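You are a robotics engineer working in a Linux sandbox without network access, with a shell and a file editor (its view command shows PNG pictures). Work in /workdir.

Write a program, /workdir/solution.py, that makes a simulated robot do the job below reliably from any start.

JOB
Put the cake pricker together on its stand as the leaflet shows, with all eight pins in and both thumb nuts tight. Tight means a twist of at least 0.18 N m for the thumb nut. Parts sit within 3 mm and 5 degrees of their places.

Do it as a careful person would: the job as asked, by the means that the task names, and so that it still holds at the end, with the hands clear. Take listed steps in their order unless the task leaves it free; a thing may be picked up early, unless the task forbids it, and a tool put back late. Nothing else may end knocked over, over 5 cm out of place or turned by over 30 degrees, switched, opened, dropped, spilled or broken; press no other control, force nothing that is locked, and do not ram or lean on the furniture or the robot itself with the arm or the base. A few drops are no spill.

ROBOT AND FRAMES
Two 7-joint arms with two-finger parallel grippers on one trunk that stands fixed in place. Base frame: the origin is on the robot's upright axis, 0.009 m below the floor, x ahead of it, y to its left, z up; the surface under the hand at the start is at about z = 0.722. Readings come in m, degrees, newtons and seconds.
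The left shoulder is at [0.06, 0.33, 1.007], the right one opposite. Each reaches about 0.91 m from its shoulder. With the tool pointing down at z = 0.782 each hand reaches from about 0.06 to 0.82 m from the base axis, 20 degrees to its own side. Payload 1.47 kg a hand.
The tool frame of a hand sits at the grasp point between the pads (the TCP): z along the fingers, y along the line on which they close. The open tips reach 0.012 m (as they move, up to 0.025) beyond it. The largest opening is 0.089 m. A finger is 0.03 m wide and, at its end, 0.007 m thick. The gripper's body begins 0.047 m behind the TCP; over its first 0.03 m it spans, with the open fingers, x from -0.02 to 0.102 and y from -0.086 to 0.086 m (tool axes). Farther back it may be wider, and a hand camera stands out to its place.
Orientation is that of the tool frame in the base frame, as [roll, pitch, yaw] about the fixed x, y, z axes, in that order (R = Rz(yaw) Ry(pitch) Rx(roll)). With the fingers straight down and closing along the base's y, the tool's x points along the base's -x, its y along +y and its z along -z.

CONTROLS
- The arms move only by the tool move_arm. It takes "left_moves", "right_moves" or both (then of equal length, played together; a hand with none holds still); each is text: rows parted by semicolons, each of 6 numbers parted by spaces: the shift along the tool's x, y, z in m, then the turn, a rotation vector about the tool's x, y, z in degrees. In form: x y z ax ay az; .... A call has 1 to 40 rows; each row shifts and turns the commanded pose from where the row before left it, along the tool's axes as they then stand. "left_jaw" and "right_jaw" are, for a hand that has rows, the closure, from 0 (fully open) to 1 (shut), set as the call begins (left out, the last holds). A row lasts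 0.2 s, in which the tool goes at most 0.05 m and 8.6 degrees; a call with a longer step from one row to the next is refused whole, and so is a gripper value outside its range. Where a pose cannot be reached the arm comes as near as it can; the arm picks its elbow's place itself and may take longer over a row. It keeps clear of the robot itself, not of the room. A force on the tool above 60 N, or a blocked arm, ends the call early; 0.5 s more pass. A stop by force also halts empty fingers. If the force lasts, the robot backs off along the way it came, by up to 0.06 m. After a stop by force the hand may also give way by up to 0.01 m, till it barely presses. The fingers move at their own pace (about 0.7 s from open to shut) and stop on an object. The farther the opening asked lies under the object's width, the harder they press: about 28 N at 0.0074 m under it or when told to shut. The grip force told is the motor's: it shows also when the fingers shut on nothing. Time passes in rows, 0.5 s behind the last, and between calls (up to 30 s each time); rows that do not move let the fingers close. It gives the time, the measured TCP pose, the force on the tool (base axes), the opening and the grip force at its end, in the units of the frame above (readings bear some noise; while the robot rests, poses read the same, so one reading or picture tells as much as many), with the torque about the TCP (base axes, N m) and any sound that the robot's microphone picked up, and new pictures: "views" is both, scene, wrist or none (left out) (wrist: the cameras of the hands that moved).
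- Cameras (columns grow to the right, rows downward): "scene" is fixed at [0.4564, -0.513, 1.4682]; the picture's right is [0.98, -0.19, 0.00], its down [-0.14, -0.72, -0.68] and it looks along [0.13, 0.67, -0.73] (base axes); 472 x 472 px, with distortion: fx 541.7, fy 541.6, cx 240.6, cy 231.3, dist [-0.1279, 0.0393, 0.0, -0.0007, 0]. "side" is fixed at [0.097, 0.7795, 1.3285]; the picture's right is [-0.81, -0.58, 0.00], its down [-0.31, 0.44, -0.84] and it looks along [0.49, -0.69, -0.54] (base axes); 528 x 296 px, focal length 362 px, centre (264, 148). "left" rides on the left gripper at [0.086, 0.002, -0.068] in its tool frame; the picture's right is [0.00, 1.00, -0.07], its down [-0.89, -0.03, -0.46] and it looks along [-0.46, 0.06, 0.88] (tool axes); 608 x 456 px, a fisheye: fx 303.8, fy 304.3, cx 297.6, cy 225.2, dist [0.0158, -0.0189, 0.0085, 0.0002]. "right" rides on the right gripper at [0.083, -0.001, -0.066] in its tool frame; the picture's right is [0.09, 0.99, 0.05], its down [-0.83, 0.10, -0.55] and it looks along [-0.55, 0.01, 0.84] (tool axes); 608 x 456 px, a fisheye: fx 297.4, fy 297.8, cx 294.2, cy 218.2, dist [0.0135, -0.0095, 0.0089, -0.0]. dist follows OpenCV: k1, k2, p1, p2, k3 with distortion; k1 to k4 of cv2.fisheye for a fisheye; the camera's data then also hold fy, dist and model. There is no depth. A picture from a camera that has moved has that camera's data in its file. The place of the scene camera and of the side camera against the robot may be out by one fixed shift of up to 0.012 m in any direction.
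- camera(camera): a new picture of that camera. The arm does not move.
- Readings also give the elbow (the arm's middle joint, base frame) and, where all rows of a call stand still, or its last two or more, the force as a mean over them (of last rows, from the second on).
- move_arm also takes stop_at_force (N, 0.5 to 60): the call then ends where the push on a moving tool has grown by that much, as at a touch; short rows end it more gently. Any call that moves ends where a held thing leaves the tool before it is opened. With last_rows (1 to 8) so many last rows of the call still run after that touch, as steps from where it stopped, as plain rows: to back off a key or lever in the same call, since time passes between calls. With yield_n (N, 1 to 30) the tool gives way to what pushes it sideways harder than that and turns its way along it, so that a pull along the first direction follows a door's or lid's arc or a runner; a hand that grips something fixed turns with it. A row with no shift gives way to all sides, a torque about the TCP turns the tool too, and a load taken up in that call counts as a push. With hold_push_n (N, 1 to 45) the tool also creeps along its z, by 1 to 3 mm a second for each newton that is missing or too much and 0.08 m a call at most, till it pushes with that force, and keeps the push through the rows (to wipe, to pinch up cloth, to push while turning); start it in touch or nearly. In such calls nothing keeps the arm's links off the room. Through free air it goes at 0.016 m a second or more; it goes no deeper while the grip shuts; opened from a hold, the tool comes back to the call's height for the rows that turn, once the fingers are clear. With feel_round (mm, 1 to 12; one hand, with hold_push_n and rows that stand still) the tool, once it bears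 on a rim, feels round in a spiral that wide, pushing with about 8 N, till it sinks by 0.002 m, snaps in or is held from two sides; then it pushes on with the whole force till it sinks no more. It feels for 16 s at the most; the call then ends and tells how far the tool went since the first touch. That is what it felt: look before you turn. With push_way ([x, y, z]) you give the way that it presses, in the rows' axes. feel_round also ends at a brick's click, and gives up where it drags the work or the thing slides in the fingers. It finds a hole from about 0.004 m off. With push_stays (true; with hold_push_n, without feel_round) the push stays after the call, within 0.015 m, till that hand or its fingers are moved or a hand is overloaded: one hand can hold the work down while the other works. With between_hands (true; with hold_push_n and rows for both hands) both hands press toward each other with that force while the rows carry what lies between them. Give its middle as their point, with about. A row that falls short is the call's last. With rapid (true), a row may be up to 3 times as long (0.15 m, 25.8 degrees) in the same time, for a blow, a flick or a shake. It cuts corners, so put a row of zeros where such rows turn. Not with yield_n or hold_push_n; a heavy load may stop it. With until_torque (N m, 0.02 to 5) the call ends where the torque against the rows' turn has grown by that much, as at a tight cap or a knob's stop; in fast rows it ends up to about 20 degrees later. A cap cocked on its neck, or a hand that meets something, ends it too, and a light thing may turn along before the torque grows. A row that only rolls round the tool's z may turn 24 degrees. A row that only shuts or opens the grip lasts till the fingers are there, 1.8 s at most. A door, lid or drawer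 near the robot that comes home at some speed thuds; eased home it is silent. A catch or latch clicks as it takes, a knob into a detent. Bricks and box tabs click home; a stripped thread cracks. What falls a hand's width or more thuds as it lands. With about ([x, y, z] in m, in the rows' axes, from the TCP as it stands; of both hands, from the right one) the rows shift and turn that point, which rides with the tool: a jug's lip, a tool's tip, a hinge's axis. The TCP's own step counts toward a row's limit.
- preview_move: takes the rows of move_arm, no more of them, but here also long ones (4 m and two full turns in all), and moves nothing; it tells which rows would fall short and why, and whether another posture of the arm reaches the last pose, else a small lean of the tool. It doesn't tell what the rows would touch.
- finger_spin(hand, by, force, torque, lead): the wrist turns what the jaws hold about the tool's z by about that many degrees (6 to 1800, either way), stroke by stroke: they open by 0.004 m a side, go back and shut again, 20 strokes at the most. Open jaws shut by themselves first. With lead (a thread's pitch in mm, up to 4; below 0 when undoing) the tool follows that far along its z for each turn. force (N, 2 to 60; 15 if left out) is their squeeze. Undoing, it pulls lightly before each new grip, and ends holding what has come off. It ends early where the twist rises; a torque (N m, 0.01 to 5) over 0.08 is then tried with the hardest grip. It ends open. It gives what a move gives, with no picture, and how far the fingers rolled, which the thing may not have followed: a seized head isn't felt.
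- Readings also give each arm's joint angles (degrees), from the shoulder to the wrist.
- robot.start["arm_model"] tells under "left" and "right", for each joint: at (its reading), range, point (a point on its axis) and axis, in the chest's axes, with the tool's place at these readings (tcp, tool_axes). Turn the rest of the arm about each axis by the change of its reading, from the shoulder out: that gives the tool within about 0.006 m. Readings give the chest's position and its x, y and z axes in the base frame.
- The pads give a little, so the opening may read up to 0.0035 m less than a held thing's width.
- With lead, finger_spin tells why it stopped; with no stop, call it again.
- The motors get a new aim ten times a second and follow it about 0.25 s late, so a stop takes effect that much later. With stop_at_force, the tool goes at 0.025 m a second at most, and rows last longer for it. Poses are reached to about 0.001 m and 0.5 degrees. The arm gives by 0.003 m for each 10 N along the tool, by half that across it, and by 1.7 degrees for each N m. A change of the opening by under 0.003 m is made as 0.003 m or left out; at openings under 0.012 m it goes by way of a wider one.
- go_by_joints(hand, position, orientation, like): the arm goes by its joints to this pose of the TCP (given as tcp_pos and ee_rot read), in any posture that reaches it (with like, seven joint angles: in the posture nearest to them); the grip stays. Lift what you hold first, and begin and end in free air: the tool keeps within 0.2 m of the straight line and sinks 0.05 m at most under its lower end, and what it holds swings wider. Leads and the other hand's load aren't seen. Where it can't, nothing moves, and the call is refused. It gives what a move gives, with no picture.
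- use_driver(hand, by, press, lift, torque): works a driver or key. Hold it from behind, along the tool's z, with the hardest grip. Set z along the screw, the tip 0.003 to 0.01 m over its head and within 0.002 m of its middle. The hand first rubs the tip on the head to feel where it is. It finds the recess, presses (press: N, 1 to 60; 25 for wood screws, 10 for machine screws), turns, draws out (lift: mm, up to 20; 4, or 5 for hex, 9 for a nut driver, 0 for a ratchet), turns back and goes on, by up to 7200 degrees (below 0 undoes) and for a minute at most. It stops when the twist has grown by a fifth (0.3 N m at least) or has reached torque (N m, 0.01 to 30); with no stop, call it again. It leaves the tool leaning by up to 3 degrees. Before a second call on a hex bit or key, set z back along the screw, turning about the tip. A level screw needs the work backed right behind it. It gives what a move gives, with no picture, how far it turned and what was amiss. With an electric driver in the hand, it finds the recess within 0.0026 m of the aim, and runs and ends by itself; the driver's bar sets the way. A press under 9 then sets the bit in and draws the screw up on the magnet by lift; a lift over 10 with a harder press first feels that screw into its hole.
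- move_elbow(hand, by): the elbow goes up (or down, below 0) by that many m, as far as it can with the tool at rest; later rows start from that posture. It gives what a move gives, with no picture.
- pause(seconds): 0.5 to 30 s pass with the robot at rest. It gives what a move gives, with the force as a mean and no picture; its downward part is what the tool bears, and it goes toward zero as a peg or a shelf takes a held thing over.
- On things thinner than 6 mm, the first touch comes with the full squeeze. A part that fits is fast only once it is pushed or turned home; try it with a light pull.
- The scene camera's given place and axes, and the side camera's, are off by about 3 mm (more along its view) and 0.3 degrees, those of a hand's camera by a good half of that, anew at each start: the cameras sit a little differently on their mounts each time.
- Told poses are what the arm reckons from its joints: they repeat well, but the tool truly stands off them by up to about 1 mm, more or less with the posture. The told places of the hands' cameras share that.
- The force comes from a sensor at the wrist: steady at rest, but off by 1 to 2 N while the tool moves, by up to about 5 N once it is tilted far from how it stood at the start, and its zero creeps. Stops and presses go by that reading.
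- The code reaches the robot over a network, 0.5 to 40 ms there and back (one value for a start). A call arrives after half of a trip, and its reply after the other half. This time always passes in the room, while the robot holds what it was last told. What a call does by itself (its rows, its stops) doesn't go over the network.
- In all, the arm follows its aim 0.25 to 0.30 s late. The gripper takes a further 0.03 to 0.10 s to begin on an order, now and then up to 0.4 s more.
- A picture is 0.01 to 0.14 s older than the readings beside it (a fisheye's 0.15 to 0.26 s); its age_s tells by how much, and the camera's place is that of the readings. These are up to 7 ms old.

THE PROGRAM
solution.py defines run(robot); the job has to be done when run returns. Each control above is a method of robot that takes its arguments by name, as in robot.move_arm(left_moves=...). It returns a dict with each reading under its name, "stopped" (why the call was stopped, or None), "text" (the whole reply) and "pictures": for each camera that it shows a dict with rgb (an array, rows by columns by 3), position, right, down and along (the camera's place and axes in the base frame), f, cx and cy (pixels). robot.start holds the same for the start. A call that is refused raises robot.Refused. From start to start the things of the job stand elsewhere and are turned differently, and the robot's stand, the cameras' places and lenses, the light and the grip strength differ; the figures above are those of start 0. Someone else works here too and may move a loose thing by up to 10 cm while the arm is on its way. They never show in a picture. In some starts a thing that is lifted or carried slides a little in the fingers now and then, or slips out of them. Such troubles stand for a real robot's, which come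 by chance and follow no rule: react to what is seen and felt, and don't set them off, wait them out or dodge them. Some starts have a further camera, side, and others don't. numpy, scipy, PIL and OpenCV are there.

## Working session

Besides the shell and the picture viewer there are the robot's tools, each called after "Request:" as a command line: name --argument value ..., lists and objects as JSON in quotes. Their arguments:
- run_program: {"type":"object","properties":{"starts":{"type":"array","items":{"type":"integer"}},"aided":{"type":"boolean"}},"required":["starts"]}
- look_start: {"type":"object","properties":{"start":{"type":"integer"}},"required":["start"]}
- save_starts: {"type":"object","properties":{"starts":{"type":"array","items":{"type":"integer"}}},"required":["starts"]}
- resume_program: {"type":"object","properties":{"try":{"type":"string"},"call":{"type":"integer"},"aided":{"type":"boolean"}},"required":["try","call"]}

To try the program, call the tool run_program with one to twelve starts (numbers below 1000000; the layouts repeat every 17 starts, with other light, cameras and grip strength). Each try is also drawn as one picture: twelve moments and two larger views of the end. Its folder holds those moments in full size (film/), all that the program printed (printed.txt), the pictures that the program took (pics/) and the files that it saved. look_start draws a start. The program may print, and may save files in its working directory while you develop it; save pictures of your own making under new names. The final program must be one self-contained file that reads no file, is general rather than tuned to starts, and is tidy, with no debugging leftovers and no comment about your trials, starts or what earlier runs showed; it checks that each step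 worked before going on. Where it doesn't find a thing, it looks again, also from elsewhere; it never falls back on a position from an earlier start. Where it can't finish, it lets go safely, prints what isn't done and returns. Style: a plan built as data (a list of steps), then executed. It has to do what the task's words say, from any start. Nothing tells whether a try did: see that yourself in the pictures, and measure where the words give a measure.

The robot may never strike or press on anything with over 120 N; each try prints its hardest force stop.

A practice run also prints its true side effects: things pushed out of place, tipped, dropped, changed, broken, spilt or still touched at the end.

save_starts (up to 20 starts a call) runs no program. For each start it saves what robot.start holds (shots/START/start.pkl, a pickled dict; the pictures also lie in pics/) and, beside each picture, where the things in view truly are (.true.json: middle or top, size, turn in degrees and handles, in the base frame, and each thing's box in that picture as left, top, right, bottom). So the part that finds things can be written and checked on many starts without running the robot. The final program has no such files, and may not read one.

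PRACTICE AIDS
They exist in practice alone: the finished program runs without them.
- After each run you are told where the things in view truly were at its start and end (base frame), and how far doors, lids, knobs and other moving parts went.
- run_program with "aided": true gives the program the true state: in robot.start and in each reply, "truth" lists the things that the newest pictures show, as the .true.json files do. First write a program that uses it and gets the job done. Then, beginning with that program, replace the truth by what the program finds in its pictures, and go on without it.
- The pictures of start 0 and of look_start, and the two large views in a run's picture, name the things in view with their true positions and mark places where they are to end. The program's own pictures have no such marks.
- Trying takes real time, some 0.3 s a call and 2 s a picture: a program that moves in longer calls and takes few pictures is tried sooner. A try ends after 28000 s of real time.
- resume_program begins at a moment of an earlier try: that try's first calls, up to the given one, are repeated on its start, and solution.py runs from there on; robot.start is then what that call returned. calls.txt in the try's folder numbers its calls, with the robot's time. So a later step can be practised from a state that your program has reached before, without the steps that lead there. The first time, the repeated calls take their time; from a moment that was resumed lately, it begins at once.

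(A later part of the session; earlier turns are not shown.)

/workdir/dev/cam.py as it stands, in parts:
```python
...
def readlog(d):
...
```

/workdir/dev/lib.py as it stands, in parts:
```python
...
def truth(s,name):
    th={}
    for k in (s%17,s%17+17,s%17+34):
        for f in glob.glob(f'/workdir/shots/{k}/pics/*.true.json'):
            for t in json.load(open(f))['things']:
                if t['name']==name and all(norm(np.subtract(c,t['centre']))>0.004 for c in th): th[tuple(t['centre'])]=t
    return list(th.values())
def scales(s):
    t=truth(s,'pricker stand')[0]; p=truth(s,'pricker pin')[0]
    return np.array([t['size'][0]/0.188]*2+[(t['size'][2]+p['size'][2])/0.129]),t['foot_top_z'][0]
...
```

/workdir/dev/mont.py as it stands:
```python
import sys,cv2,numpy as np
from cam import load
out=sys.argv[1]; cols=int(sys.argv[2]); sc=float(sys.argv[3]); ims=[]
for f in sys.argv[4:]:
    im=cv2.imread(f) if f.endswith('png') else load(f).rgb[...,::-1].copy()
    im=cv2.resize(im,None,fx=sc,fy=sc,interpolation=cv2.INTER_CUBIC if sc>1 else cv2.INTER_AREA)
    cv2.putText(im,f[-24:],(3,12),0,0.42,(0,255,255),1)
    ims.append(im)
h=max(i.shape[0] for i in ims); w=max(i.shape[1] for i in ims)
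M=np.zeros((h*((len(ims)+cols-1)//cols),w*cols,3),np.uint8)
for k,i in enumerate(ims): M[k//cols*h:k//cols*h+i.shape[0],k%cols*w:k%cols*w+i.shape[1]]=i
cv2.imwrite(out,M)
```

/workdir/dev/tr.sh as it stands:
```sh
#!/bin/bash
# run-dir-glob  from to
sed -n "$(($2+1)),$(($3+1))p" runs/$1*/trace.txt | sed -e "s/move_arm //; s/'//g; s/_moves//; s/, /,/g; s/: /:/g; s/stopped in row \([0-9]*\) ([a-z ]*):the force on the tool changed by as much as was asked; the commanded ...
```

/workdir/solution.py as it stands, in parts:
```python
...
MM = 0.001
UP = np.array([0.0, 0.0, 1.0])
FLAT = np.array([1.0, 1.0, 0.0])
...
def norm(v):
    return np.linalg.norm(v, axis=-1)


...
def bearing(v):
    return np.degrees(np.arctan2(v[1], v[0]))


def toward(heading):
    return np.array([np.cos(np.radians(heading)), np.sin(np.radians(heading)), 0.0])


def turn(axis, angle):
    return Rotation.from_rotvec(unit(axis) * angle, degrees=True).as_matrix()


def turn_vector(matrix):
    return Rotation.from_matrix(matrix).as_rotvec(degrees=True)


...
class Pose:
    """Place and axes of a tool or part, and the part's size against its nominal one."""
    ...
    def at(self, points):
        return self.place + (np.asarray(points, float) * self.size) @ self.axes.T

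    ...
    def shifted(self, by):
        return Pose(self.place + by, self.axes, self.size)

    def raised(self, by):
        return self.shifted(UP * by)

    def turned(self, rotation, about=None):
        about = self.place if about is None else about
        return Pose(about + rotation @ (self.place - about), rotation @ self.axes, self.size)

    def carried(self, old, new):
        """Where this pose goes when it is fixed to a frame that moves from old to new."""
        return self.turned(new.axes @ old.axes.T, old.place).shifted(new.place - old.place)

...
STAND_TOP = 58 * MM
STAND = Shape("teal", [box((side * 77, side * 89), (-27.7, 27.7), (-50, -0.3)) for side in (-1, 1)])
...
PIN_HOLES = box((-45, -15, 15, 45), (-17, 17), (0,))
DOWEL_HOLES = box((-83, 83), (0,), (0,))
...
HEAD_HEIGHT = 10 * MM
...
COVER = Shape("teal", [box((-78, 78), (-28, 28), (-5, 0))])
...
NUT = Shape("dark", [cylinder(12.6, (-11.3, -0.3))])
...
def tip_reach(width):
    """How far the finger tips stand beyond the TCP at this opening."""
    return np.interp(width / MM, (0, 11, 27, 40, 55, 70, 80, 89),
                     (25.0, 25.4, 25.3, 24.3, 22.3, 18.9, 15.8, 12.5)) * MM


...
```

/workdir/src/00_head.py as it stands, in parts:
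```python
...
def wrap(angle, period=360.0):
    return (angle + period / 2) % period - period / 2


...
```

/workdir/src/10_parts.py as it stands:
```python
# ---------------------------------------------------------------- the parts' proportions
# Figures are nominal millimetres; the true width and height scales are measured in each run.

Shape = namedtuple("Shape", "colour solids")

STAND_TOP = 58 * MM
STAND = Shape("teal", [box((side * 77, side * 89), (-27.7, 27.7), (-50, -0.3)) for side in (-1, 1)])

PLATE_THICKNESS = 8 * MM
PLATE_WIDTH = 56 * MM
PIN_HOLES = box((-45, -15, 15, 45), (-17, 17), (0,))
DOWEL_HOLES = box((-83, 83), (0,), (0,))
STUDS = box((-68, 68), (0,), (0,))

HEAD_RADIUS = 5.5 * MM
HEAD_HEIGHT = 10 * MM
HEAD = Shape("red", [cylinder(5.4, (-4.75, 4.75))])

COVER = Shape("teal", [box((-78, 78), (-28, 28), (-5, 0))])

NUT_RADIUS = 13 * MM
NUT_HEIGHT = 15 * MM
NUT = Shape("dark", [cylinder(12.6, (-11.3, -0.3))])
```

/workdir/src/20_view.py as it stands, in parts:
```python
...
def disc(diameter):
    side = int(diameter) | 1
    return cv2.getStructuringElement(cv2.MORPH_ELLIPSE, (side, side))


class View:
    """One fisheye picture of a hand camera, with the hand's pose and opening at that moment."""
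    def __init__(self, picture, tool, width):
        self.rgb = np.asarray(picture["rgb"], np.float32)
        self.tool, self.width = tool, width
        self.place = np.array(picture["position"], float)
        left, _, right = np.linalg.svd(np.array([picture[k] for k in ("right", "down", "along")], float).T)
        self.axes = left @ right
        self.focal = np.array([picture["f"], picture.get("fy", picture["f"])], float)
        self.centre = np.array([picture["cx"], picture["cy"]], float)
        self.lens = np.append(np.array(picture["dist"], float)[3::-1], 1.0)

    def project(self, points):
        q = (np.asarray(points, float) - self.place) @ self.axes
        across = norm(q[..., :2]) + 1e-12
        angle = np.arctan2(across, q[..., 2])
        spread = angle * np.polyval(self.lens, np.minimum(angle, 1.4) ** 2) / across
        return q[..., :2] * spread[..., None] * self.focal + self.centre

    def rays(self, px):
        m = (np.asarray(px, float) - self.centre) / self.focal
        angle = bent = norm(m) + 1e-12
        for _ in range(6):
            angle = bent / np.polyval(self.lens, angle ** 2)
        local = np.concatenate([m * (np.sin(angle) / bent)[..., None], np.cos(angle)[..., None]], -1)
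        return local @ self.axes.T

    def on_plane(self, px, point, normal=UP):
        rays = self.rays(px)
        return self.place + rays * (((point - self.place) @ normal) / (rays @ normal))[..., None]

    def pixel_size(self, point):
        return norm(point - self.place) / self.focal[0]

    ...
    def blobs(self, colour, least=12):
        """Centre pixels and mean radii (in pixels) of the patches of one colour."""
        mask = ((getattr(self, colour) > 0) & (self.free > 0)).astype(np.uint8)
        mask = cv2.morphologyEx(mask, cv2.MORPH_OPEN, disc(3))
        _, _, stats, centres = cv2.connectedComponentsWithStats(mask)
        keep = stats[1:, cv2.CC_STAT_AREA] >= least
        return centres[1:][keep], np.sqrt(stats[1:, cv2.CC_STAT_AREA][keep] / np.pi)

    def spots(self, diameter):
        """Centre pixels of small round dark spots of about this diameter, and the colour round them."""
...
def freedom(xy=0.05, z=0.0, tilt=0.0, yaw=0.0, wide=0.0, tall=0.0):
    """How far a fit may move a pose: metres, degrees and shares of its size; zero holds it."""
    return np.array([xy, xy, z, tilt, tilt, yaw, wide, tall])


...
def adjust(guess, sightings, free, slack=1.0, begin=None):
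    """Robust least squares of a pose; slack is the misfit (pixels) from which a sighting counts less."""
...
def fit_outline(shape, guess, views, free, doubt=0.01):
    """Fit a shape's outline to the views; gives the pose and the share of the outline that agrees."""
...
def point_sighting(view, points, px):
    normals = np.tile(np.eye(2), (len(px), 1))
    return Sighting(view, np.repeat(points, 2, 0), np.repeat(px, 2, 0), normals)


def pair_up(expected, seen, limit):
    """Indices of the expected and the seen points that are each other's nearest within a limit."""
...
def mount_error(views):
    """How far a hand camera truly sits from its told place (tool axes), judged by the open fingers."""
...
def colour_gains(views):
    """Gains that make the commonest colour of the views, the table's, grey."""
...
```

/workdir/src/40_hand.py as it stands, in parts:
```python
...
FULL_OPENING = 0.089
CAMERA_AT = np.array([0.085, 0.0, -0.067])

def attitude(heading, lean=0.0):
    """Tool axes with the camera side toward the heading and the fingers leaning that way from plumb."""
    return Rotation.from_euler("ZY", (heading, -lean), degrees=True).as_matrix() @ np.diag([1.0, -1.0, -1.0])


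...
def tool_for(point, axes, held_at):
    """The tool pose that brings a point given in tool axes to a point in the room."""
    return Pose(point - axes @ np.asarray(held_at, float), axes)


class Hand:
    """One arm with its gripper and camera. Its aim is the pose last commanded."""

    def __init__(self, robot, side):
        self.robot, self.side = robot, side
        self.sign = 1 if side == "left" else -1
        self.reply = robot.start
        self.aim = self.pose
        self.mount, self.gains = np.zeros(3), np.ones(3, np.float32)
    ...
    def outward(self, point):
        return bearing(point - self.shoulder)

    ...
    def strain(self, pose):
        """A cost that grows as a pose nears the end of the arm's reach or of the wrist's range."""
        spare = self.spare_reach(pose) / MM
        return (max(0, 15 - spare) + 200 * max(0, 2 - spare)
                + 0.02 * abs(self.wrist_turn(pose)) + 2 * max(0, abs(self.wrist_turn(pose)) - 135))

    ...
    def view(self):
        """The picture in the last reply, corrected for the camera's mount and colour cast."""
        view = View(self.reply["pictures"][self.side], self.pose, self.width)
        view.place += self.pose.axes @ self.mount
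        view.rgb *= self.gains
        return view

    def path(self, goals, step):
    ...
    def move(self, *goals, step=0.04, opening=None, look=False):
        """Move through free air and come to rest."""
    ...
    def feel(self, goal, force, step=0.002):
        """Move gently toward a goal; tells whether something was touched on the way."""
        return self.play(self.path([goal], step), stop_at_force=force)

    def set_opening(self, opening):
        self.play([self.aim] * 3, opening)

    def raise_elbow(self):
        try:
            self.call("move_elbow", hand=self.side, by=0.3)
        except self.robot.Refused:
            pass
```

```bash
cd /workdir; python3 - <<'E'
f='src/20_view.py'; s=open(f).read()
s=s.replace('''        """Centre pixels and mean radii (in pixels) of the patches of one colour."""''','''        """Centre pixels of the patches of one colour, and the angles that their radii subtend."""''')
s=s.replace('''        return centres[1:][keep], np.sqrt(stats[1:, cv2.CC_STAT_AREA][keep] / np.pi)
''','''        px, area = centres[1:][keep], stats[1:, cv2.CC_STAT_AREA][keep]
        area = area * np.sinc(norm((px - self.centre) / self.focal) / np.pi)
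        return px, np.sqrt(area / np.pi) / self.focal[0]
''')
open(f,'w').write(s)
E
cat > src/30_find.py <<'E'
# ---------------------------------------------------------------- finding the parts

def crossings(views, colour, least, most):
    """Points at which like patches of two or more views meet; least and most bound their radius."""
    marks = [(i, view.place, view.rays(px), spread) for i, view in enumerate(views)
             for px, spread in zip(*view.blobs(colour))]
    if len(marks) < 2:
        return []
    source, origin, ray, spread = (np.array(column) for column in zip(*marks))
    options = []
    for a, b in itertools.combinations(range(len(marks)), 2):
        cosine, base = ray[a] @ ray[b], origin[b] - origin[a]
        if source[a] == source[b] or cosine > 0.985:
            continue
        point = origin[a] + ray[a] * (base @ ray[a] - cosine * (base @ ray[b])) / (1 - cosine ** 2)
        depth = ((point - origin) * ray).sum(1)
        miss = norm(origin + ray * depth[:, None] - point)
        agree = (miss < 1.5 * MM + 0.007 * depth) & (spread * depth > least) & (spread * depth < most)
        if agree[a] and agree[b]:
            options.append((miss[agree].mean() / (3 * MM) - agree.sum(), np.flatnonzero(agree)))
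    points, used = [], set()
    for _, group in sorted(options, key=lambda option: option[0]):
        if used.isdisjoint(group):
            used.update(group)
            across = np.eye(3) - ray[group, :, None] * ray[group, None, :]
            points.append(np.linalg.solve(across.sum(0), np.einsum("nij,nj->i", across, origin[group])))
    return points


def match_pattern(points, pattern, stretch, limit):
    """The level pose of a flat pattern that covers most of the points, and how many it covers."""
    best, best_score = None, 0
    if len(points) < 4:
        return best, 0
    seen, model = points[:, 0] + 1j * points[:, 1], pattern[:, 0] + 1j * pattern[:, 1]
    for a, b in itertools.combinations(range(len(model)), 2):
        if abs(model[b] - model[a]) < np.abs(model).mean():
            continue
        factor = (seen[None] - seen[:, None]) / (model[b] - model[a])
        first, second = np.nonzero(np.abs(np.abs(factor) - 1) < stretch)
        if not len(first):
            continue
        factor = factor[first, second]
        middle = seen[first] - factor * model[a]
        miss = np.abs((middle[:, None] + factor[:, None] * model)[..., None] - seen).min(2) / limit
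        score = np.where(miss < 1, 1 - miss / len(model), 0).sum(1)
        k = score.argmax()
        if score[k] > best_score:
            place = (middle[k].real, middle[k].imag, points[:, 2].mean())
            best, best_score = Pose(place, turn(UP, np.degrees(np.angle(factor[k]))), [abs(factor[k])] * 3), score[k]
    return best, int(np.ceil(best_score))


def find_stand(views, table, size, free):
    """The empty stand, with its origin midway between the tops of its two cheeks."""
    best, best_share = None, 0.55
    for view in views:
        px, spread = view.blobs("teal", 60)
        places = view.on_plane(px, UP * (table + 0.57 * STAND_TOP * size[2]))
        radii = spread * norm(places - view.place)
        for a, b in itertools.combinations(places[(radii > 10 * MM) & (radii < 37 * MM)], 2):
            middle = (a + b) / 2 * FLAT + UP * (table + STAND_TOP * size[2])
            known = best is not None and best_share > 0.75 and norm(best.place - middle) < 0.02
            if 0.135 < norm(a - b) < 0.2 and not known:
                guess = Pose(middle, turn(UP, bearing(a - b) % 180), size)
                pose, share = fit_outline(STAND, guess, views, free, 0.015)
                if share > best_share:
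                    best, best_share = pose, share
    return best


def find_cover(views, height, size, free):
    """The cover, with its origin in the middle of its upper face."""
    best, best_share = None, 0.55
    for view in views:
        mask = cv2.morphologyEx(((view.teal > 0) & (view.free > 0)).astype(np.uint8), cv2.MORPH_OPEN, disc(3))
        contours = cv2.findContours(mask, cv2.RETR_EXTERNAL, cv2.CHAIN_APPROX_NONE)[0]
        patches = [view.on_plane(c[:, 0], UP * height)[:, :2] / MM for c in contours if cv2.contourArea(c) > 200]
        for a, b in itertools.combinations_with_replacement(patches, 2):
            middle, sides, angle = cv2.minAreaRect(np.vstack([a, b]).astype(np.float32))
            if 120 < max(sides) / size[0] < 185 and 42 < min(sides) / size[0] < 75:
                guess = Pose((*np.multiply(middle, MM), height), turn(UP, angle + 90 * (sides[0] < sides[1])), size)
                pose, share = fit_outline(COVER, guess, views, free)
                if share > best_share:
                    best, best_share = pose, share
    return best


def plate_marks(view, place):
    """Pixels of what may be open holes of the white plate near a place, and of pin heads."""
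    holes, ground = view.spots(4.4 * MM / view.pixel_size(place))
    pale = ground[:, 2] > 0.78 * ground.max(1, initial=0)
    pale &= ground[:, 0] > 0.78 * ground.max(1, initial=0)
    return holes[pale], view.blobs("red")[0]


def fit_plate(views, guess, free, doubt=4 * MM):
    """Fit the plate by its holes and by the heads of pins in them.

    Gives the pose (origin in the middle of the upper face), the open holes and the filled ones.
    """
    marks = [plate_marks(view, guess.place) for view in views]
    pose, x = guess, None
    for limit in (doubt, doubt, 2 * MM):
        sightings, states = [], (set(), set())
        for view, seen in zip(views, marks):
            for points, px, state in zip((PIN_HOLES, PIN_HOLES + UP * HEAD_HEIGHT / 2), seen, states):
                index, match = pair_up(view.project(pose.at(points)), px, limit / view.pixel_size(pose.place))
                sightings.append(point_sighting(view, points[index], px[match]))
                state.update(index.tolist())
        if len(states[0] | states[1]) < 4:
            return guess, set(), set()
        pose, x = adjust(guess, sightings, free, 3.0 if x is None else 0.7, x)
    return pose, *states


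def find_plate(views, height, size, free):
    best, best_count = None, 6
    for view in views:
        holes, heads = plate_marks(view, view.place * FLAT + UP * (1.2 * height - 0.2 * view.place[2]))
        points = np.vstack([view.on_plane(holes, UP * height), view.on_plane(heads, UP * (height + HEAD_HEIGHT / 2))])
        points = points[np.argsort(norm(points - view.place))[:70]] * FLAT + UP * height
        found, count = match_pattern(points, np.vstack([PIN_HOLES, DOWEL_HOLES]) * size, 0.17, 3 * MM)
        if count >= 7:
            place = view.place + (found.place - view.place) / found.size[0]
            pose, empty, filled = fit_plate(views, Pose(place, found.axes, size), free, 6 * MM)
            if len(empty | filled) + 0.1 * count > best_count + 1:
                best, best_count = pose, len(empty | filled) + 0.1 * count - 1
    return best


def find_nuts(views, table, size):
    """The thumb nuts that lie low, best first, each with its origin in the middle of its upper face."""
    found = []
    for view in views:
        px, spread = view.blobs("dark", 60)
        places = view.on_plane(px, UP * (table + 13 * MM))
        radii = spread * norm(places - view.place) / size[0]
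        for place in places[(radii > 9 * MM) & (radii < 19 * MM) & (norm(places - view.place) < 0.6)]:
            if all(norm((place - nut.place) * FLAT) > 15 * MM for _, nut in found):
                guess = Pose(place + UP * 6 * MM, None, size)
                pose, _ = fit_outline(NUT, guess, views, freedom(0.01, 0.006), 6 * MM)
                shares = sorted(fit_outline(NUT, pose, [v], freedom(0.5 * MM), 2 * MM)[1] for v in views)
                if shares[-1] > 0.75 and shares[-2:][0] > 0.5 and 8 * MM < pose.place[2] - table < 0.045:
                    found.append((sum(shares), pose))
    return [nut for _, nut in sorted(found, key=lambda item: -item[0])]


E
cat > src/50_job.py <<'E'
# ---------------------------------------------------------------- the job

# Places of the TCP (x, y) and leans from which the hands look over the table.
FIRST_LOOKS = (("right", 0.57, -0.32, 28), ("right", 0.62, -0.06, 32), ("left", 0.58, 0.48, 28), ("left", 0.62, 0.22, 32))


class Job:
    """What is known of the table and the parts, and the steps that act on them."""

    def __init__(self, robot):
        self.robot = robot
        self.hands = {side: Hand(robot, side) for side in ("left", "right")}
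        self.table = np.mean([hand.pose.place[2] for hand in self.hands.values()]) - 0.3
        self.size = np.ones(3)
        self.stand = self.plate = self.cover = None
        self.pins, self.nuts = [], []

    # ---- getting about

    def rest_pose(self, hand):
        place = np.array([0.42, 0.5 * hand.sign, self.table + 0.28])
        return Pose(place, attitude(hand.outward(place)))

    def take_turn(self, hand):
        """Send the other hand to its resting place."""
        for other in self.hands.values():
            if other is not hand and norm(other.aim.place - self.rest_pose(other).place) > 0.01:
                other.move(*self.route(other, self.rest_pose(other)))
                other.raise_elbow()

    def route(self, hand, goal, clear=0.19):
        """Poses that lead to a goal over everything that stands on the table."""
        here, level = hand.aim, self.table + clear
        if norm((goal.place - here.place) * FLAT) < 0.015 and norm(turn_vector(here.axes.T @ goal.axes)) < 12:
            return [goal]
        over = [pose.raised(level - pose.place[2]) for pose in (here, goal) if pose.place[2] < level - MM]
        return over + [goal]

    def vantage(self, hand, point, height):
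        """A tool pose from which the camera looks straight down at a point."""
        options = []
        for lean, short in itertools.product((20, 30, 40, 50), (0, 0.04, 0.08, 0.12, 0.16)):
            heading = hand.outward(point)
            pose = tool_for(point + UP * height - toward(heading) * short, attitude(heading, lean), CAMERA_AT)
            off_centre = abs(np.degrees(np.arctan2(short, height)) + 20 - lean)
            options.append((hand.strain(pose) + 200 * short + 0.5 * off_centre, pose))
        return min(options, key=lambda option: option[0])[1]

    def nearest_hand(self, point):
        return min(self.hands.values(), key=lambda hand: norm(hand.shoulder - point))

    # ---- finding the parts

    def survey(self):
        views = []
        for side, hand in self.hands.items():
            own = [hand.view()]
            for _, x, y, lean in (look for look in FIRST_LOOKS if look[0] == side):
                place = np.array([x, y, self.table + 0.27])
                own.append(hand.look(Pose(place, attitude(hand.outward(place) / 2, lean)), opening=FULL_OPENING))
            hand.mount, hand.gains = mount_error(own), colour_gains(own)
            views += [view.corrected(hand.mount, hand.gains) for view in own]
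            if side == "left":
                self.take_turn(self.hands["right"])
        heads = np.array(crossings(views, "red", 4.3 * MM, 8.5 * MM))
        level = np.abs(heads[:, None, 2] - heads[None, :, 2]) < 4 * MM
        heads = heads[level[level.sum(1).argmax()]]
        self.table = np.median(heads[:, 2]) - 64 * MM
        unknown = freedom(0.02, 0.02, 0, 10, 0.1, 0.1)
        self.stand = find_stand(views, self.table, self.size, unknown)
        hand = self.hands["left"]
        self.take_turn(hand)
        close = hand.look(*self.route(hand, self.vantage(hand, self.stand.place, 0.17)))
        self.stand, share = fit_outline(STAND, self.stand, views + [close], unknown, 5 * MM)
        self.size = self.stand.size
        self.table = self.stand.place[2] - STAND_TOP * self.size[2]
        self.plate = find_plate(views, self.table + 0.028, self.size, freedom(0.02, 0.01, 5, 10))
        self.cover = find_cover(views, self.table + 0.025, self.size, freedom(0.02, 0.01, 5, 10))
        self.pins = [Pose(head, None, self.size) for head in heads]
        self.nuts = find_nuts(views, self.table, self.size)


E
python3 - <<'E'
f='/workdir/src/20_view.py'; s=open(f).read()
s=s.replace('''        self.tool, self.width = tool, width
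''','''        self.picture, self.tool, self.width = picture, tool, width
''')
s=s.replace('''    def project(self, points):''','''    def corrected(self, mount, gains):
        """The same view with the camera's mount error and colour cast taken out."""
        view = View(self.picture, self.tool, self.width)
        view.place = view.place + self.tool.axes @ mount
        view.rgb = np.minimum(view.rgb * gains, 255 * gains.min())
        return view

    def project(self, points):''')
open(f,'w').write(s)
f='/workdir/src/40_hand.py'; s=open(f).read()
s=s.replace('''        """The picture in the last reply, corrected for the camera's mount and colour cast."""
        view = View(self.reply["pictures"][self.side], self.pose, self.width)
        view.place += self.pose.axes @ self.mount
        view.rgb *= self.gains
        return view
''','''        """The picture in the last reply."""
        return View(self.reply["pictures"][self.side], self.pose, self.width).corrected(self.mount, self.gains)
''')
open(f,'w').write(s)
E
cat > dev/e4.py <<'E'
def run(robot):
    j=Job(robot); j.survey()
E
cat >> dev/lib.py <<'E'
class Done(BaseException): pass
class Replay:
    class Refused(Exception): pass
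    def __init__(s,name,upto=10**9): s.L=readlog(name); s.start=s.L[0][2]; s.n=0; s.upto=min(upto,len(s.L)-1)
    def __getattr__(s,name):
        def call(**a):
            if s.n>=s.upto: raise Done()
            s.n+=1; n,args,r=s.L[s.n]
            if n!=name or set(a)!=set(args): print('diverged at',s.n,name,list(a),n,list(args)); raise Done()
            if r.get('refused'): raise s.Refused(r['text'])
            return r
        return call
E
cat src/*.py dev/e4.py dev/shim.py > solution.py
```

```text
(no output)
```

Request:
run_program --starts '[5,4,8,10]'

```text
start 5: the program ran to its end; ended at 30 s after 9 calls; force stops 0; side effects: none; picture: runs/007_start5/film.png
truly, at the start (base frame, m): pricker stand middle [0.646, 0.298, 0.734], turned -81.0 degrees; pin plate middle [0.565, 0.557, 0.735], turned 76.0 degrees; pricker pin middle [0.665, 0.142, 0.737], turned -95.0 degrees; pricker pin middle [0.676, 0.089, 0.737], turned -50.0 degrees; pricker pin middle [0.679, 0.052, 0.737], turned 156.0 degrees; pricker pin middle [0.681, 0.015, 0.737], turned 48.0 degrees; pricker pin middle [0.627, 0.124, 0.737], turned -86.0 degrees; pricker pin middle [0.63, 0.086, 0.737], turned -126.0 degrees; pricker pin middle [0.632, 0.049, 0.737], turned -24.0 degrees; pricker pin middle [0.618, 0.013, 0.737], turned -67.0 degrees; pricker cover middle [0.654, 0.572, 0.739], turned 77.0 degrees; thumb nut middle [0.756, -0.07, 0.706], turned 41.0 degrees; thumb nut middle [0.882, 0.136, 0.706], turned 11.0 degrees; pin board middle [0.649, 0.069, 0.727], turned -86.0 degrees
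truly, at the end (base frame, m): pricker stand middle [0.646, 0.298, 0.734], turned -81.0 degrees; pin plate middle [0.565, 0.557, 0.735], turned 76.0 degrees; pricker pin middle [0.665, 0.142, 0.737], turned -95.0 degrees; pricker pin middle [0.676, 0.089, 0.737], turned -50.0 degrees; pricker pin middle [0.679, 0.052, 0.737], turned 156.0 degrees; pricker pin middle [0.681, 0.015, 0.737], turned 48.0 degrees; pricker pin middle [0.627, 0.124, 0.737], turned -86.0 degrees; pricker pin middle [0.63, 0.086, 0.737], turned -126.0 degrees; pricker pin middle [0.632, 0.049, 0.737], turned -24.0 degrees; pricker pin middle [0.618, 0.013, 0.737], turned -67.0 degrees; pricker cover middle [0.654, 0.572, 0.739], turned 77.0 degrees; thumb nut middle [0.756, -0.07, 0.706], turned 41.0 degrees; thumb nut middle [0.882, 0.136, 0.706], turned 11.0 degrees; pin board middle [0.649, 0.069, 0.727], turned -86.0 degrees; pricker leaflet middle [0.856, 0.379, 0.818], turned -90.0 degrees; plate board middle [0.613, 0.545, 0.708], turned -85.0 degrees

start 4: the program ran to its end; ended at 30 s after 9 calls; force stops 0; side effects: none; picture: runs/007_start4/film.png
truly, at the start (base frame, m): pricker stand middle [0.663, 0.175, 0.825], turned -86.0 degrees; pin plate middle [0.644, 0.447, 0.828], turned -84.0 degrees; pricker pin middle [0.648, -0.022, 0.829], turned -106.0 degrees; pricker pin middle [0.653, -0.064, 0.829], turned -126.0 degrees; pricker pin middle [0.658, -0.107, 0.829], turned 50.0 degrees; pricker pin middle [0.663, -0.15, 0.829], turned 26.0 degrees; pricker pin middle [0.594, -0.028, 0.829], turned -83.0 degrees; pricker pin middle [0.6, -0.071, 0.829], turned 129.0 degrees; pricker pin middle [0.605, -0.114, 0.829], turned -59.0 degrees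; pricker pin middle [0.594, -0.176, 0.829], turned -128.0 degrees; pricker cover middle [0.764, 0.453, 0.835], turned -79.0 degrees; thumb nut middle [0.801, 0.08, 0.797], turned -146.0 degrees; thumb nut middle [0.794, -0.061, 0.797], turned 103.0 degrees; pin board middle [0.624, -0.09, 0.819], turned -83.0 degrees
truly, at the end (base frame, m): pricker stand middle [0.663, 0.175, 0.825], turned -86.0 degrees; pin plate middle [0.644, 0.447, 0.828], turned -84.0 degrees; pricker pin middle [0.648, -0.022, 0.829], turned -106.0 degrees; pricker pin middle [0.653, -0.064, 0.829], turned -126.0 degrees; pricker pin middle [0.658, -0.107, 0.829], turned 50.0 degrees; pricker pin middle [0.663, -0.15, 0.829], turned 26.0 degrees; pricker pin middle [0.594, -0.028, 0.829], turned -83.0 degrees; pricker pin middle [0.6, -0.071, 0.829], turned 129.0 degrees; pricker pin middle [0.605, -0.114, 0.829], turned -59.0 degrees; pricker pin middle [0.594, -0.176, 0.829], turned -128.0 degrees; pricker cover middle [0.764, 0.453, 0.835], turned -79.0 degrees; thumb nut middle [0.801, 0.08, 0.797], turned -146.0 degrees; thumb nut middle [0.794, -0.061, 0.797], turned 103.0 degrees; pin board middle [0.624, -0.09, 0.819], turned -83.0 degrees; plate board middle [0.698, 0.453, 0.8], turned -84.0 degrees; pricker leaflet middle [0.981, 0.199, 0.924], turned -89.0 degrees

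start 8: the program ran to its end; ended at 30 s after 9 calls; force stops 0; side effects: none; picture: runs/007_start8/film.png
truly, at the start (base frame, m): pricker stand middle [0.631, 0.156, 0.79], turned -85.0 degrees; pin plate middle [0.564, 0.423, 0.792], turned 165.0 degrees; pricker pin middle [0.692, -0.019, 0.793], turned 67.0 degrees; pricker pin middle [0.681, -0.075, 0.793], turned -20.0 degrees; pricker pin middle [0.686, -0.113, 0.793], turned -89.0 degrees; pricker pin middle [0.69, -0.152, 0.793], turned 19.0 degrees; pricker pin middle [0.629, -0.041, 0.793], turned -89.0 degrees; pricker pin middle [0.633, -0.08, 0.793], turned -132.0 degrees; pricker pin middle [0.622, -0.132, 0.793], turned 60.0 degrees; pricker pin middle [0.623, -0.172, 0.791], turned 72.0 degrees; pricker cover middle [0.68, 0.501, 0.799], turned 131.0 degrees; thumb nut middle [0.719, 0.208, 0.762], turned 54.0 degrees; thumb nut middle [0.899, -0.169, 0.762], turned -31.0 degrees; pin board middle [0.655, -0.097, 0.783], turned -84.0 degrees
truly, at the end (base frame, m): pricker stand middle [0.631, 0.156, 0.79], turned -85.0 degrees; pin plate middle [0.564, 0.423, 0.792], turned 165.0 degrees; pricker pin middle [0.692, -0.019, 0.793], turned 67.0 degrees; pricker pin middle [0.681, -0.075, 0.793], turned -20.0 degrees; pricker pin middle [0.686, -0.113, 0.793], turned -89.0 degrees; pricker pin middle [0.69, -0.152, 0.793], turned 19.0 degrees; pricker pin middle [0.629, -0.041, 0.793], turned -89.0 degrees; pricker pin middle [0.633, -0.08, 0.793], turned -132.0 degrees; pricker pin middle [0.622, -0.132, 0.793], turned 60.0 degrees; pricker pin middle [0.623, -0.172, 0.791], turned 72.0 degrees; pricker cover middle [0.68, 0.501, 0.799], turned 131.0 degrees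; thumb nut middle [0.719, 0.208, 0.762], turned 54.0 degrees; thumb nut middle [0.899, -0.169, 0.762], turned -31.0 degrees; pin board middle [0.655, -0.097, 0.783], turned -84.0 degrees; plate board middle [0.618, 0.468, 0.765], turned -48.0 degrees; pricker leaflet middle [0.937, 0.131, 0.884], turned -86.0 degrees

start 10: the program ran to its end; ended at 30 s after 9 calls; force stops 0; side effects: none; picture: runs/007_start10/film.png
truly, at the start (base frame, m): pricker stand middle [0.653, 0.155, 0.742], turned -100.0 degrees; pin plate middle [0.591, 0.439, 0.742], turned -100.0 degrees; pricker pin middle [0.661, -0.017, 0.746], turned -100.0 degrees; pricker pin middle [0.654, -0.056, 0.746], turned -143.0 degrees; pricker pin middle [0.648, -0.094, 0.746], turned -132.0 degrees; pricker pin middle [0.637, -0.149, 0.746], turned -141.0 degrees; pricker pin middle [0.613, -0.009, 0.746], turned -100.0 degrees; pricker pin middle [0.606, -0.048, 0.746], turned -16.0 degrees; pricker pin middle [0.6, -0.086, 0.746], turned -42.0 degrees; pricker pin middle [0.594, -0.124, 0.746], turned 43.0 degrees; pricker cover middle [0.705, 0.444, 0.749], turned 56.0 degrees; thumb nut middle [0.756, 0.212, 0.714], turned -86.0 degrees; thumb nut middle [0.678, -0.107, 0.722], turned 28.0 degrees; pin board middle [0.622, -0.07, 0.736], turned -100.0 degrees
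truly, at the end (base frame, m): pricker stand middle [0.653, 0.155, 0.742], turned -100.0 degrees; pin plate middle [0.591, 0.439, 0.742], turned -100.0 degrees; pricker pin middle [0.661, -0.017, 0.746], turned -100.0 degrees; pricker pin middle [0.654, -0.056, 0.746], turned -143.0 degrees; pricker pin middle [0.648, -0.094, 0.746], turned -132.0 degrees; pricker pin middle [0.637, -0.149, 0.746], turned -141.0 degrees; pricker pin middle [0.613, -0.009, 0.746], turned -100.0 degrees; pricker pin middle [0.606, -0.048, 0.746], turned -16.0 degrees; pricker pin middle [0.6, -0.086, 0.746], turned -42.0 degrees; pricker pin middle [0.594, -0.124, 0.746], turned 43.0 degrees; pricker cover middle [0.705, 0.444, 0.749], turned 56.0 degrees; thumb nut middle [0.756, 0.212, 0.714], turned -86.0 degrees; thumb nut middle [0.678, -0.107, 0.722], turned 28.0 degrees; pin board middle [0.622, -0.07, 0.736], turned -100.0 degrees; plate board middle [0.662, 0.44, 0.716], turned -100.0 degrees; pricker leaflet middle [0.916, 0.173, 0.833], turned -105.0 degrees
```

```bash
cd /workdir; cat > dev/chk.py <<'E'
from lib import *
for name in sys.argv[1:]:
    s=int(name.split('_')[1]); size,z0=scales(s); t0=time.time()
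    j=Job(Replay(name))
    try: j.survey()
    except (Done,Setback) as e: print(name,'FAIL',e); continue
    def e(p,n,dz):
        if p is None: return None
        t=min(truth(s,n),key=lambda t:norm(p.place-t['centre'])); d=(p.place-[*t['centre'][:2],t['foot_top_z'][0]+dz*size[2]])*1000
        return ','.join('%.1f'%v for v in d)+('' if 'nut' in n else ' y%.1f t%.1f'%(wrap(p.heading-t['yaw'],180),p.tilt-t['tilt']))
    P=np.array([[*t['centre'][:2],t['foot_top_z'][1]-0.005] for t in truth(s,'pricker pin')])
    print(name,'size',np.round(j.size[1:]/size[1:]*100,1),'tab %.1f'%((j.table-z0)*1000),'| st',e(j.stand,'pricker stand',0.058),'| pl',e(j.plate,'pin plate',0.008),'| cv',e(j.cover,'pricker cover',0.005),'| pins',len(j.pins),'%.1f'%max(norm(P-p.place).min()*1000 for p in j.pins),'| nuts',[e(n,'thumb nut',0.015) for n in j.nuts],'%.0fs'%(time.time()-t0))
E
python3 dev/chk.py 7_5 7_4 7_8 7_10; python3 dev/mont.py pics/a.png 3 0.9 7_5:{1,2,6} 7_4:6 7_8:2 7_10:6
```

```text
7_5 size [ 99.9 103.7] tab 0.0 | st 0.7,0.2,2.2 y0.7 t0.0 | pl -0.6,0.9,-2.2 y-0.3 t3.7 | cv 0.0,3.1,8.8 y0.8 t0.0 | pins 8 2.0 | nuts ['0.9,0.6,0.7', '3.2,1.5,-0.9'] 4s
7_4 size [ 99.9 102.3] tab -1.9 | st 0.2,0.5,-0.5 y-0.5 t0.0 | pl 1.0,1.4,-0.4 y0.1 t0.2 | cv 1.4,1.2,0.4 y-0.4 t2.1 | pins 8 1.8 | nuts ['1.3,-0.1,-1.2', '0.6,-0.5,-0.8'] 3s
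7_8 size [100.2 103.2] tab -1.4 | st 1.0,0.0,0.5 y0.0 t0.0 | pl 0.6,0.3,0.1 y0.4 t0.5 | cv 0.8,0.7,0.8 y-0.6 t3.8 | pins 8 2.2 | nuts ['0.4,0.6,-0.9', '0.1,1.2,-0.2'] 2s
7_10 size [100.8 104.7] tab -3.2 | st 0.6,0.7,-0.5 y0.3 t0.0 | pl 1.1,1.7,1.1 y-0.3 t0.6 | cv 0.2,1.7,1.7 y-0.4 t4.1 | pins 8 1.5 | nuts ['1.1,0.8,-1.5', '-0.9,0.8,-2.1'] 3s
```

View /workdir/pics/a.png

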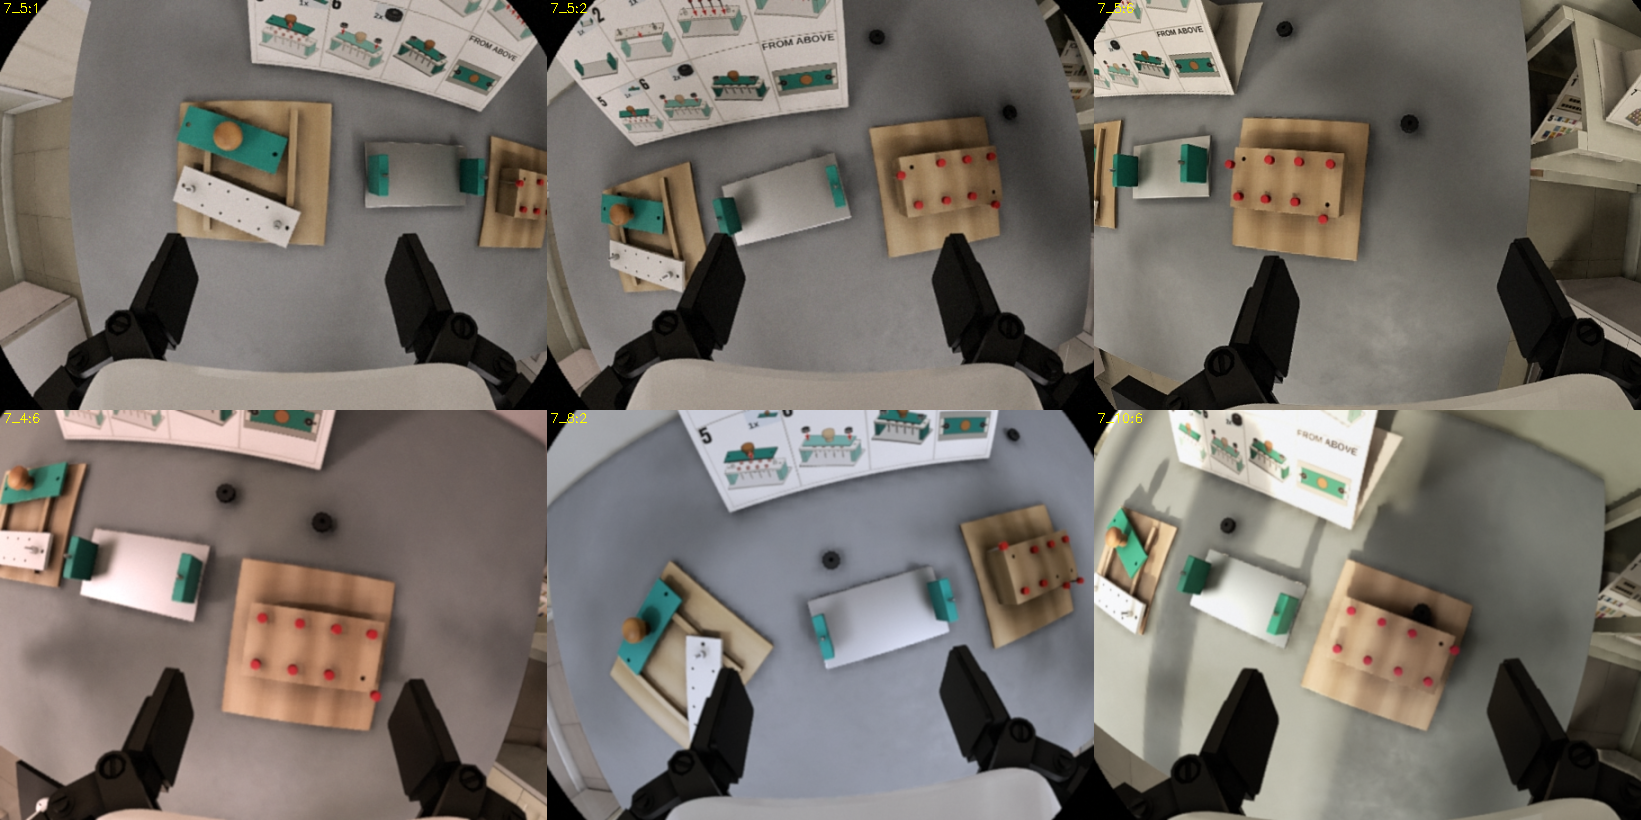

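```bash
cd /workdir; sed -i 's/(-50, -0.3)/(-51.6, -0.3)/' src/10_parts.py; python3 - <<'E'
f='/workdir/src/40_hand.py'; s=open(f).read()
s=s.replace('''class Hand:''','''def pinch(point, heading, lean, width):
    """The tool pose for a grip of this width at a point, with the fingers' lowest edge level with it."""
    inset = min(FINGER_HALF, 1.5 * MM / np.tan(np.radians(max(abs(lean), 1))))
    side = 1 if lean >= 0 else -1
    corner = (-side * FINGER_HALF, 0, tip_reach(width))
    return tool_for(point - toward(heading) * side * inset, attitude(heading, lean), corner)


class Hand:''').replace('CAMERA_AT =','FINGER_HALF = 0.015\nCAMERA_AT =')
open(f,'w').write(s)
E
cat > dev/e5.py <<'E'
def show(n,p): print(n,np.round(p.place*1000,1),'yaw %.2f tilt %.2f'%(p.heading,p.tilt),'call',_LOG._n)
def run(robot):
    j=Job(robot); j.survey(); L=j.hands['left']; s,_,h=j.size; O=Pose([0,0,0]); loose=freedom(0.01,0.01,5,5)
    def best(part,goal,grips):
        opts=[]
        for g in grips:
            for G in (goal,goal.turned(turn(UP,180))):
                a,b=g.carried(O,part),g.carried(O,G)
                opts.append((L.strain(a)+L.strain(a.raised(0.08))+L.strain(b.raised(0.05))+0.3*(180-g.tilt),g,G))
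        return min(opts,key=lambda o:o[0])[1:]
    w=PLATE_WIDTH*s
    g,G=best(j.plate,j.stand.raised(8*MM*h),[pinch(-UP*6*MM*h,a,l,w) for a in(0,180) for l in(0,10,20,30)])
    v=L.look(*j.route(L,g.carried(O,j.plate).raised(0.06)),opening=w+0.014)
    P,e,f=fit_plate([v],j.plate,loose); show('plate',P); print(e)
    L.move(g.carried(O,P).raised(0.015)); print(L.feel(g.carried(O,P),4)); L.set_opening(0)
    held=P; at=L.pose
    v=L.look(*j.route(L,g.carried(O,G).shifted([-0.06,0,0.03])))
    P,e,f=fit_plate([v],held.carried(at,L.pose),loose); show('exp',held.carried(at,L.pose)); show('held',P); print(e)
    S,q=fit_outline(STAND,j.stand,[v],freedom(0.005,0.001,0,2),0.005); show('stand',S); show('stand0',j.stand); print(q)
    T=L.pose.carried(P,G.carried(j.stand,S))
    L.look(T.raised(0.025),T.raised(0.018)); print(L.feel(T.raised(-0.004),5),(L.pose.place-T.place)*1000)
    L.set_opening(w+0.014)
    v=L.look(*j.route(L,j.vantage(L,G.place,0.15)),opening=0.024)
    j.plate,e,f=fit_plate([v],G,loose); show('placed',j.plate); print(e)
    holes=sorted(j.plate.at(PIN_HOLES),key=lambda p:-p[0])
    pins=sorted(j.pins,key=lambda p:-p.place[1])
    for k,(pin,hole) in enumerate(zip(pins,holes)):
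        opts=[]
        for H in j.hands.values():
            for l in range(0,45,5):
                a=pinch(pin.place+UP*0.07,H.outward(pin.place),l,0.011); b=pinch(hole+UP*0.08,H.outward(hole),l,0.011)
                opts.append((H.strain(a)+H.strain(b)+l,H,l))
        _,H,l=min(opts,key=lambda o:o[0]); j.take_turn(H)
        a=lambda p:pinch(p.place-UP*(5*h-1.2)*MM,H.outward(p.place),l,0.011)
        v=H.look(*j.route(H,a(pin).raised(0.03).shifted(-0.01*toward(H.outward(pin.place)))),opening=0.024)
        p2,q=fit_outline(HEAD,pin,[v],freedom(0.005),0.004); print('pin',k,H.side,l,np.round((p2.place-pin.place)*1000,1),round(q,2),_LOG._n)
        H.move(a(p2).raised(0.014)); t=H.feel(a(p2),3); H.set_opening(0)
        b=pinch(hole+UP*1.2*MM,H.outward(hole),l,0.011)
        H.move(H.aim.raised(0.06),step=0.015)
        H.look(*j.route(H,pinch(j.plate.place+UP*0.06*h,H.outward(hole),l,0.011)))
        H.look(b.raised(0.054*h)); n=_LOG._n
        t2=H.feel(b.raised(0.004),3,0.003); print('   ',t,t2,np.round((H.pose.place-b.place)*1000,1),H.width,n)
        if t2:
            r=H.call('move_arm',**{H.side+'_moves':'0 0 0 0 0 0'},hold_push_n=3,feel_round=3,push_way=list(-H.aim.axes[2])); H.aim=H.pose
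            H.feel(H.aim.raised(b.place[2]+0.004-H.aim.place[2]),3)
        H.set_opening(0.018); H.move(H.aim.raised(0.04))
    j.take_turn(L)
    v=L.look(*j.route(L,j.vantage(L,G.place,0.15)),opening=0.05)
    j.plate,e,f=fit_plate([v],j.plate,freedom(0.01,0,0,5)); show('filled',j.plate); print(e,f)
    g,G=best(j.cover,j.plate.raised(15*MM*h),[pinch(UP*15*MM*h,a,l,0.034) for a in(90,-90) for l in(0,10,20,30)])
    v=L.look(*j.route(L,g.carried(O,j.cover).raised(0.06)),opening=0.06)
    P,q=fit_outline(COVER,j.cover,[v],loose); show('cover',P); print(q)
    L.move(g.carried(O,P).raised(0.035)); print(L.feel(g.carried(O,P),4,0.004)); L.set_opening(0)
    held=P; at=L.pose
    v=L.look(*j.route(L,g.carried(O,G).shifted([-0.06,0,0.03])))
    P,q=fit_outline(COVER,held.carried(at,L.pose),[v],loose,0.005); show('exp',held.carried(at,L.pose)); show('held',P); print(q)
    T=L.pose.carried(P,G)
    L.look(T.raised(0.025),T.raised(0.018)); print(L.feel(T.raised(-0.004),5),(L.pose.place-T.place)*1000)
    L.set_opening(0.05)
    v=L.look(*j.route(L,j.vantage(L,G.place,0.15)),opening=0.04)
    j.cover,q=fit_outline(COVER,G,[v],loose,0.005); show('cover on',j.cover); print(q)
    print(j.size,j.table,[n.place for n in j.nuts])
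E
cat src/*.py dev/e5.py dev/shim.py > solution.py
```

```text
(no output)
```

Request:
run_program --starts '[0]' --aided true

```text
start 0: the program crashed; ended at 94 s after 31 calls; force stops 0; side effects: none; picture: runs/008_start0/film.png
truly, at the start (base frame, m): pricker stand middle [0.663, 0.136, 0.756], turned -92.0 degrees; pin plate middle [0.57, 0.444, 0.759], turned -79.0 degrees; pricker pin middle [0.657, -0.078, 0.759], turned -112.0 degrees; pricker pin middle [0.651, -0.117, 0.759], turned -154.0 degrees; pricker pin middle [0.646, -0.156, 0.759], turned 66.0 degrees; pricker pin middle [0.64, -0.196, 0.759], turned -154.0 degrees; pricker pin middle [0.608, -0.071, 0.759], turned -34.0 degrees; pricker pin middle [0.603, -0.11, 0.759], turned -162.0 degrees; pricker pin middle [0.597, -0.149, 0.759], turned 38.0 degrees; pricker pin middle [0.591, -0.189, 0.759], turned -157.0 degrees; pricker cover middle [0.679, 0.432, 0.765], turned 92.0 degrees; thumb nut middle [0.766, -0.02, 0.729], turned 30.0 degrees; thumb nut middle [0.697, -0.158, 0.737], turned 77.0 degrees; plate board middle [0.616, 0.437, 0.733], turned -86.0 degrees; pin board middle [0.619, -0.133, 0.75], turned -98.0 degrees
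truly, at the end (base frame, m): pricker stand middle [0.663, 0.136, 0.756], turned -92.0 degrees; pin plate middle [0.652, 0.146, 0.778], turned 91.0 degrees; pricker pin middle [0.657, -0.078, 0.759], turned -112.0 degrees; pricker pin middle [0.651, -0.117, 0.759], turned -154.0 degrees; pricker pin middle [0.646, -0.156, 0.759], turned 66.0 degrees; pricker pin middle [0.64, -0.196, 0.759], turned -154.0 degrees; pricker pin middle [0.761, 0.174, 0.726], turned 90.0 degrees; pricker pin middle [0.603, -0.11, 0.759], turned -162.0 degrees; pricker pin middle [0.597, -0.149, 0.759], turned 38.0 degrees; pricker pin middle [0.591, -0.189, 0.759], turned -157.0 degrees; pricker cover middle [0.679, 0.432, 0.765], turned 92.0 degrees; thumb nut middle [0.766, -0.02, 0.729], turned 30.0 degrees; thumb nut middle [0.697, -0.158, 0.737], turned 77.0 degrees; pin board middle [0.619, -0.133, 0.75], turned -98.0 degrees; pricker leaflet middle [0.893, 0.149, 0.842], turned -84.0 degrees
plate [569.4 443.3 751.6] yaw 101.33 tilt 0.23 call 10
{0, 1, 2, 3, 4, 5, 6, 7}
False
exp [602.6 137.7 816. ] yaw -92.07 tilt 0.39 call 14
held [603.  137.7 816. ] yaw -92.01 tilt 0.84 call 14
{0, 1, 2, 3, 4, 5, 6, 7}
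stand [659.  135.6 778.8] yaw 90.14 tilt 0.00 call 14
stand0 [663.1 136.5 778.3] yaw 88.13 tilt 0.00 call 14
0.27702702702702703
True [0.0084273  0.23343534 6.88760918]
placed [663.1 136.5 785.9] yaw -91.87 tilt 0.00 call 18
set()
pin 0 left 0 [-0.5  0.8  0. ] 1.0 19
    False True [ 0.4  0.4 10.8] 0.0108 25
Traceback (most recent call last):
  File "solution.py", line 912, in run
    _run(_LOG)
    ~~~~^^^^^^
  File "solution.py", line 842, in run
    v=H.look(*j.route(H,a(pin).raised(0.03).shifted(-0.01*toward(H.outward(pin.place)))),opening=0.024)
  File "solution.py", line 709, in look
    self.move(*goals, step=step, opening=opening, look=True)
    ~~~~~~~~~^^^^^^^^^^^^^^^^^^^^^^^^^^^^^^^^^^^^^^^^^^^^^^^
  File "solution.py", line 706, in move
    raise Setback(f"the {self.side} hand did not reach its pose")
<run_path>.Setback: the left hand did not reach its pose
```

```bash
cd /workdir; python3 dev/mont.py pics/a.png 3 1 8_0:{10,14,15,19,24,25}; dev/tr.sh 008 12 31 330 | sed -n '2p;5,6p;11p;15,20p'
```

```text
13 {left:3,left_jaw:1.0} 42.4 [0.5691,0.4439,0.7683] [179.8,0.2,101.6] [-0.3,0.1,0.2] [-0.07,-0.03,-0.01] 0.0552 28.1 [22,33,-36,115,30,41,68]  
16 {left:12,saf:5} 53.9 [0.6589,0.1352,0.8099] [179.6,0.7,-89.5] [0.3,-0.5,-1.1] [0.01,-0.02,0.04] 0.0552 27.8 [26,42,-10,84,7,55,-76] TOUCH10 ["TOUCH10"]
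17 {left:3,left_jaw:0.223} 55.3 [0.6578,0.1355,0.8101] [179.6,0.2,-89.5] [0.1,-0.1,0.1] [0.02,0.01,-0.01] 0.0692 0.1 [25,41,-10,85,8,55,-76]  
22 {left:3,left_jaw:1.0} 67.7 [0.6071,-0.0707,0.8047] [179.7,-0.3,-36.4] [0.0,0.2,0.4] [-0.03,0.01,0.01] 0.0108 27.8 [43,52,-12,66,11,62,-6]  
26 {left:16,saf:3} 77.6 [0.6817,0.1807,0.8233] [179.6,-0.3,-13.9] [2.0,-0.2,0.9] [0.0,-0.03,0.01] 0.0108 28.0 [27,43,-18,81,15,58,-9] TOUCH16 ["TOUCH16"]
27 {left:1,hold_push_n:3,feel_round:3,push_way:[np.float64(-0.00523596383141958),np.float64(-0.0069811646005728725),np.float64(0.9999619232868698)]} 88.2 [0.6816,0.185,0.8149] [179.5,0.9,-13.9] [-0.1,-0.1,0.5] [0.01,-0.03,0.01] 0.0108 28.0 [26,44,-18,80,15,59,-9] stopped in row 1 (left hand):it sank and bears again,or is held fr
28 {left:1,saf:3} 88.9 [0.6814,0.185,0.8156] [179.5,0.9,-14.0] [-0.1,-0.1,0.0] [0.01,-0.03,0.01] 0.0108 28.0 [26,44,-18,80,15,59,-9]  
29 {left:3,left_jaw:0.798} 90.3 [0.6816,0.1846,0.8164] [179.5,0.9,-14.0] [-0.1,0.2,0.6] [-0.01,-0.01,0.0] 0.0176 0.1 [26,44,-18,80,15,59,-9]  
30 {left:3} 91.4 [0.6812,0.1847,0.8564] [179.5,0.8,-14.0] [-0.1,0.0,0.0] [0.0,-0.02,0.0] 0.0176 0.1 [26,41,-18,78,14,64,-8]  
31 {left:13,left_jaw:0.73,V} 93.9 [0.6491,-0.0599,0.9122] [179.8,0.1,-33.4] [-0.3,-0.1,-0.2] [0.01,-0.04,0.0] 0.0244 0.1 [35,67,-9,22,8,91,-2]  [left hand out of reach,approached as far as the arm can:row 9 (row 9:the arm is stretched; short by 0.013 m and 1.0 degrees)]
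```

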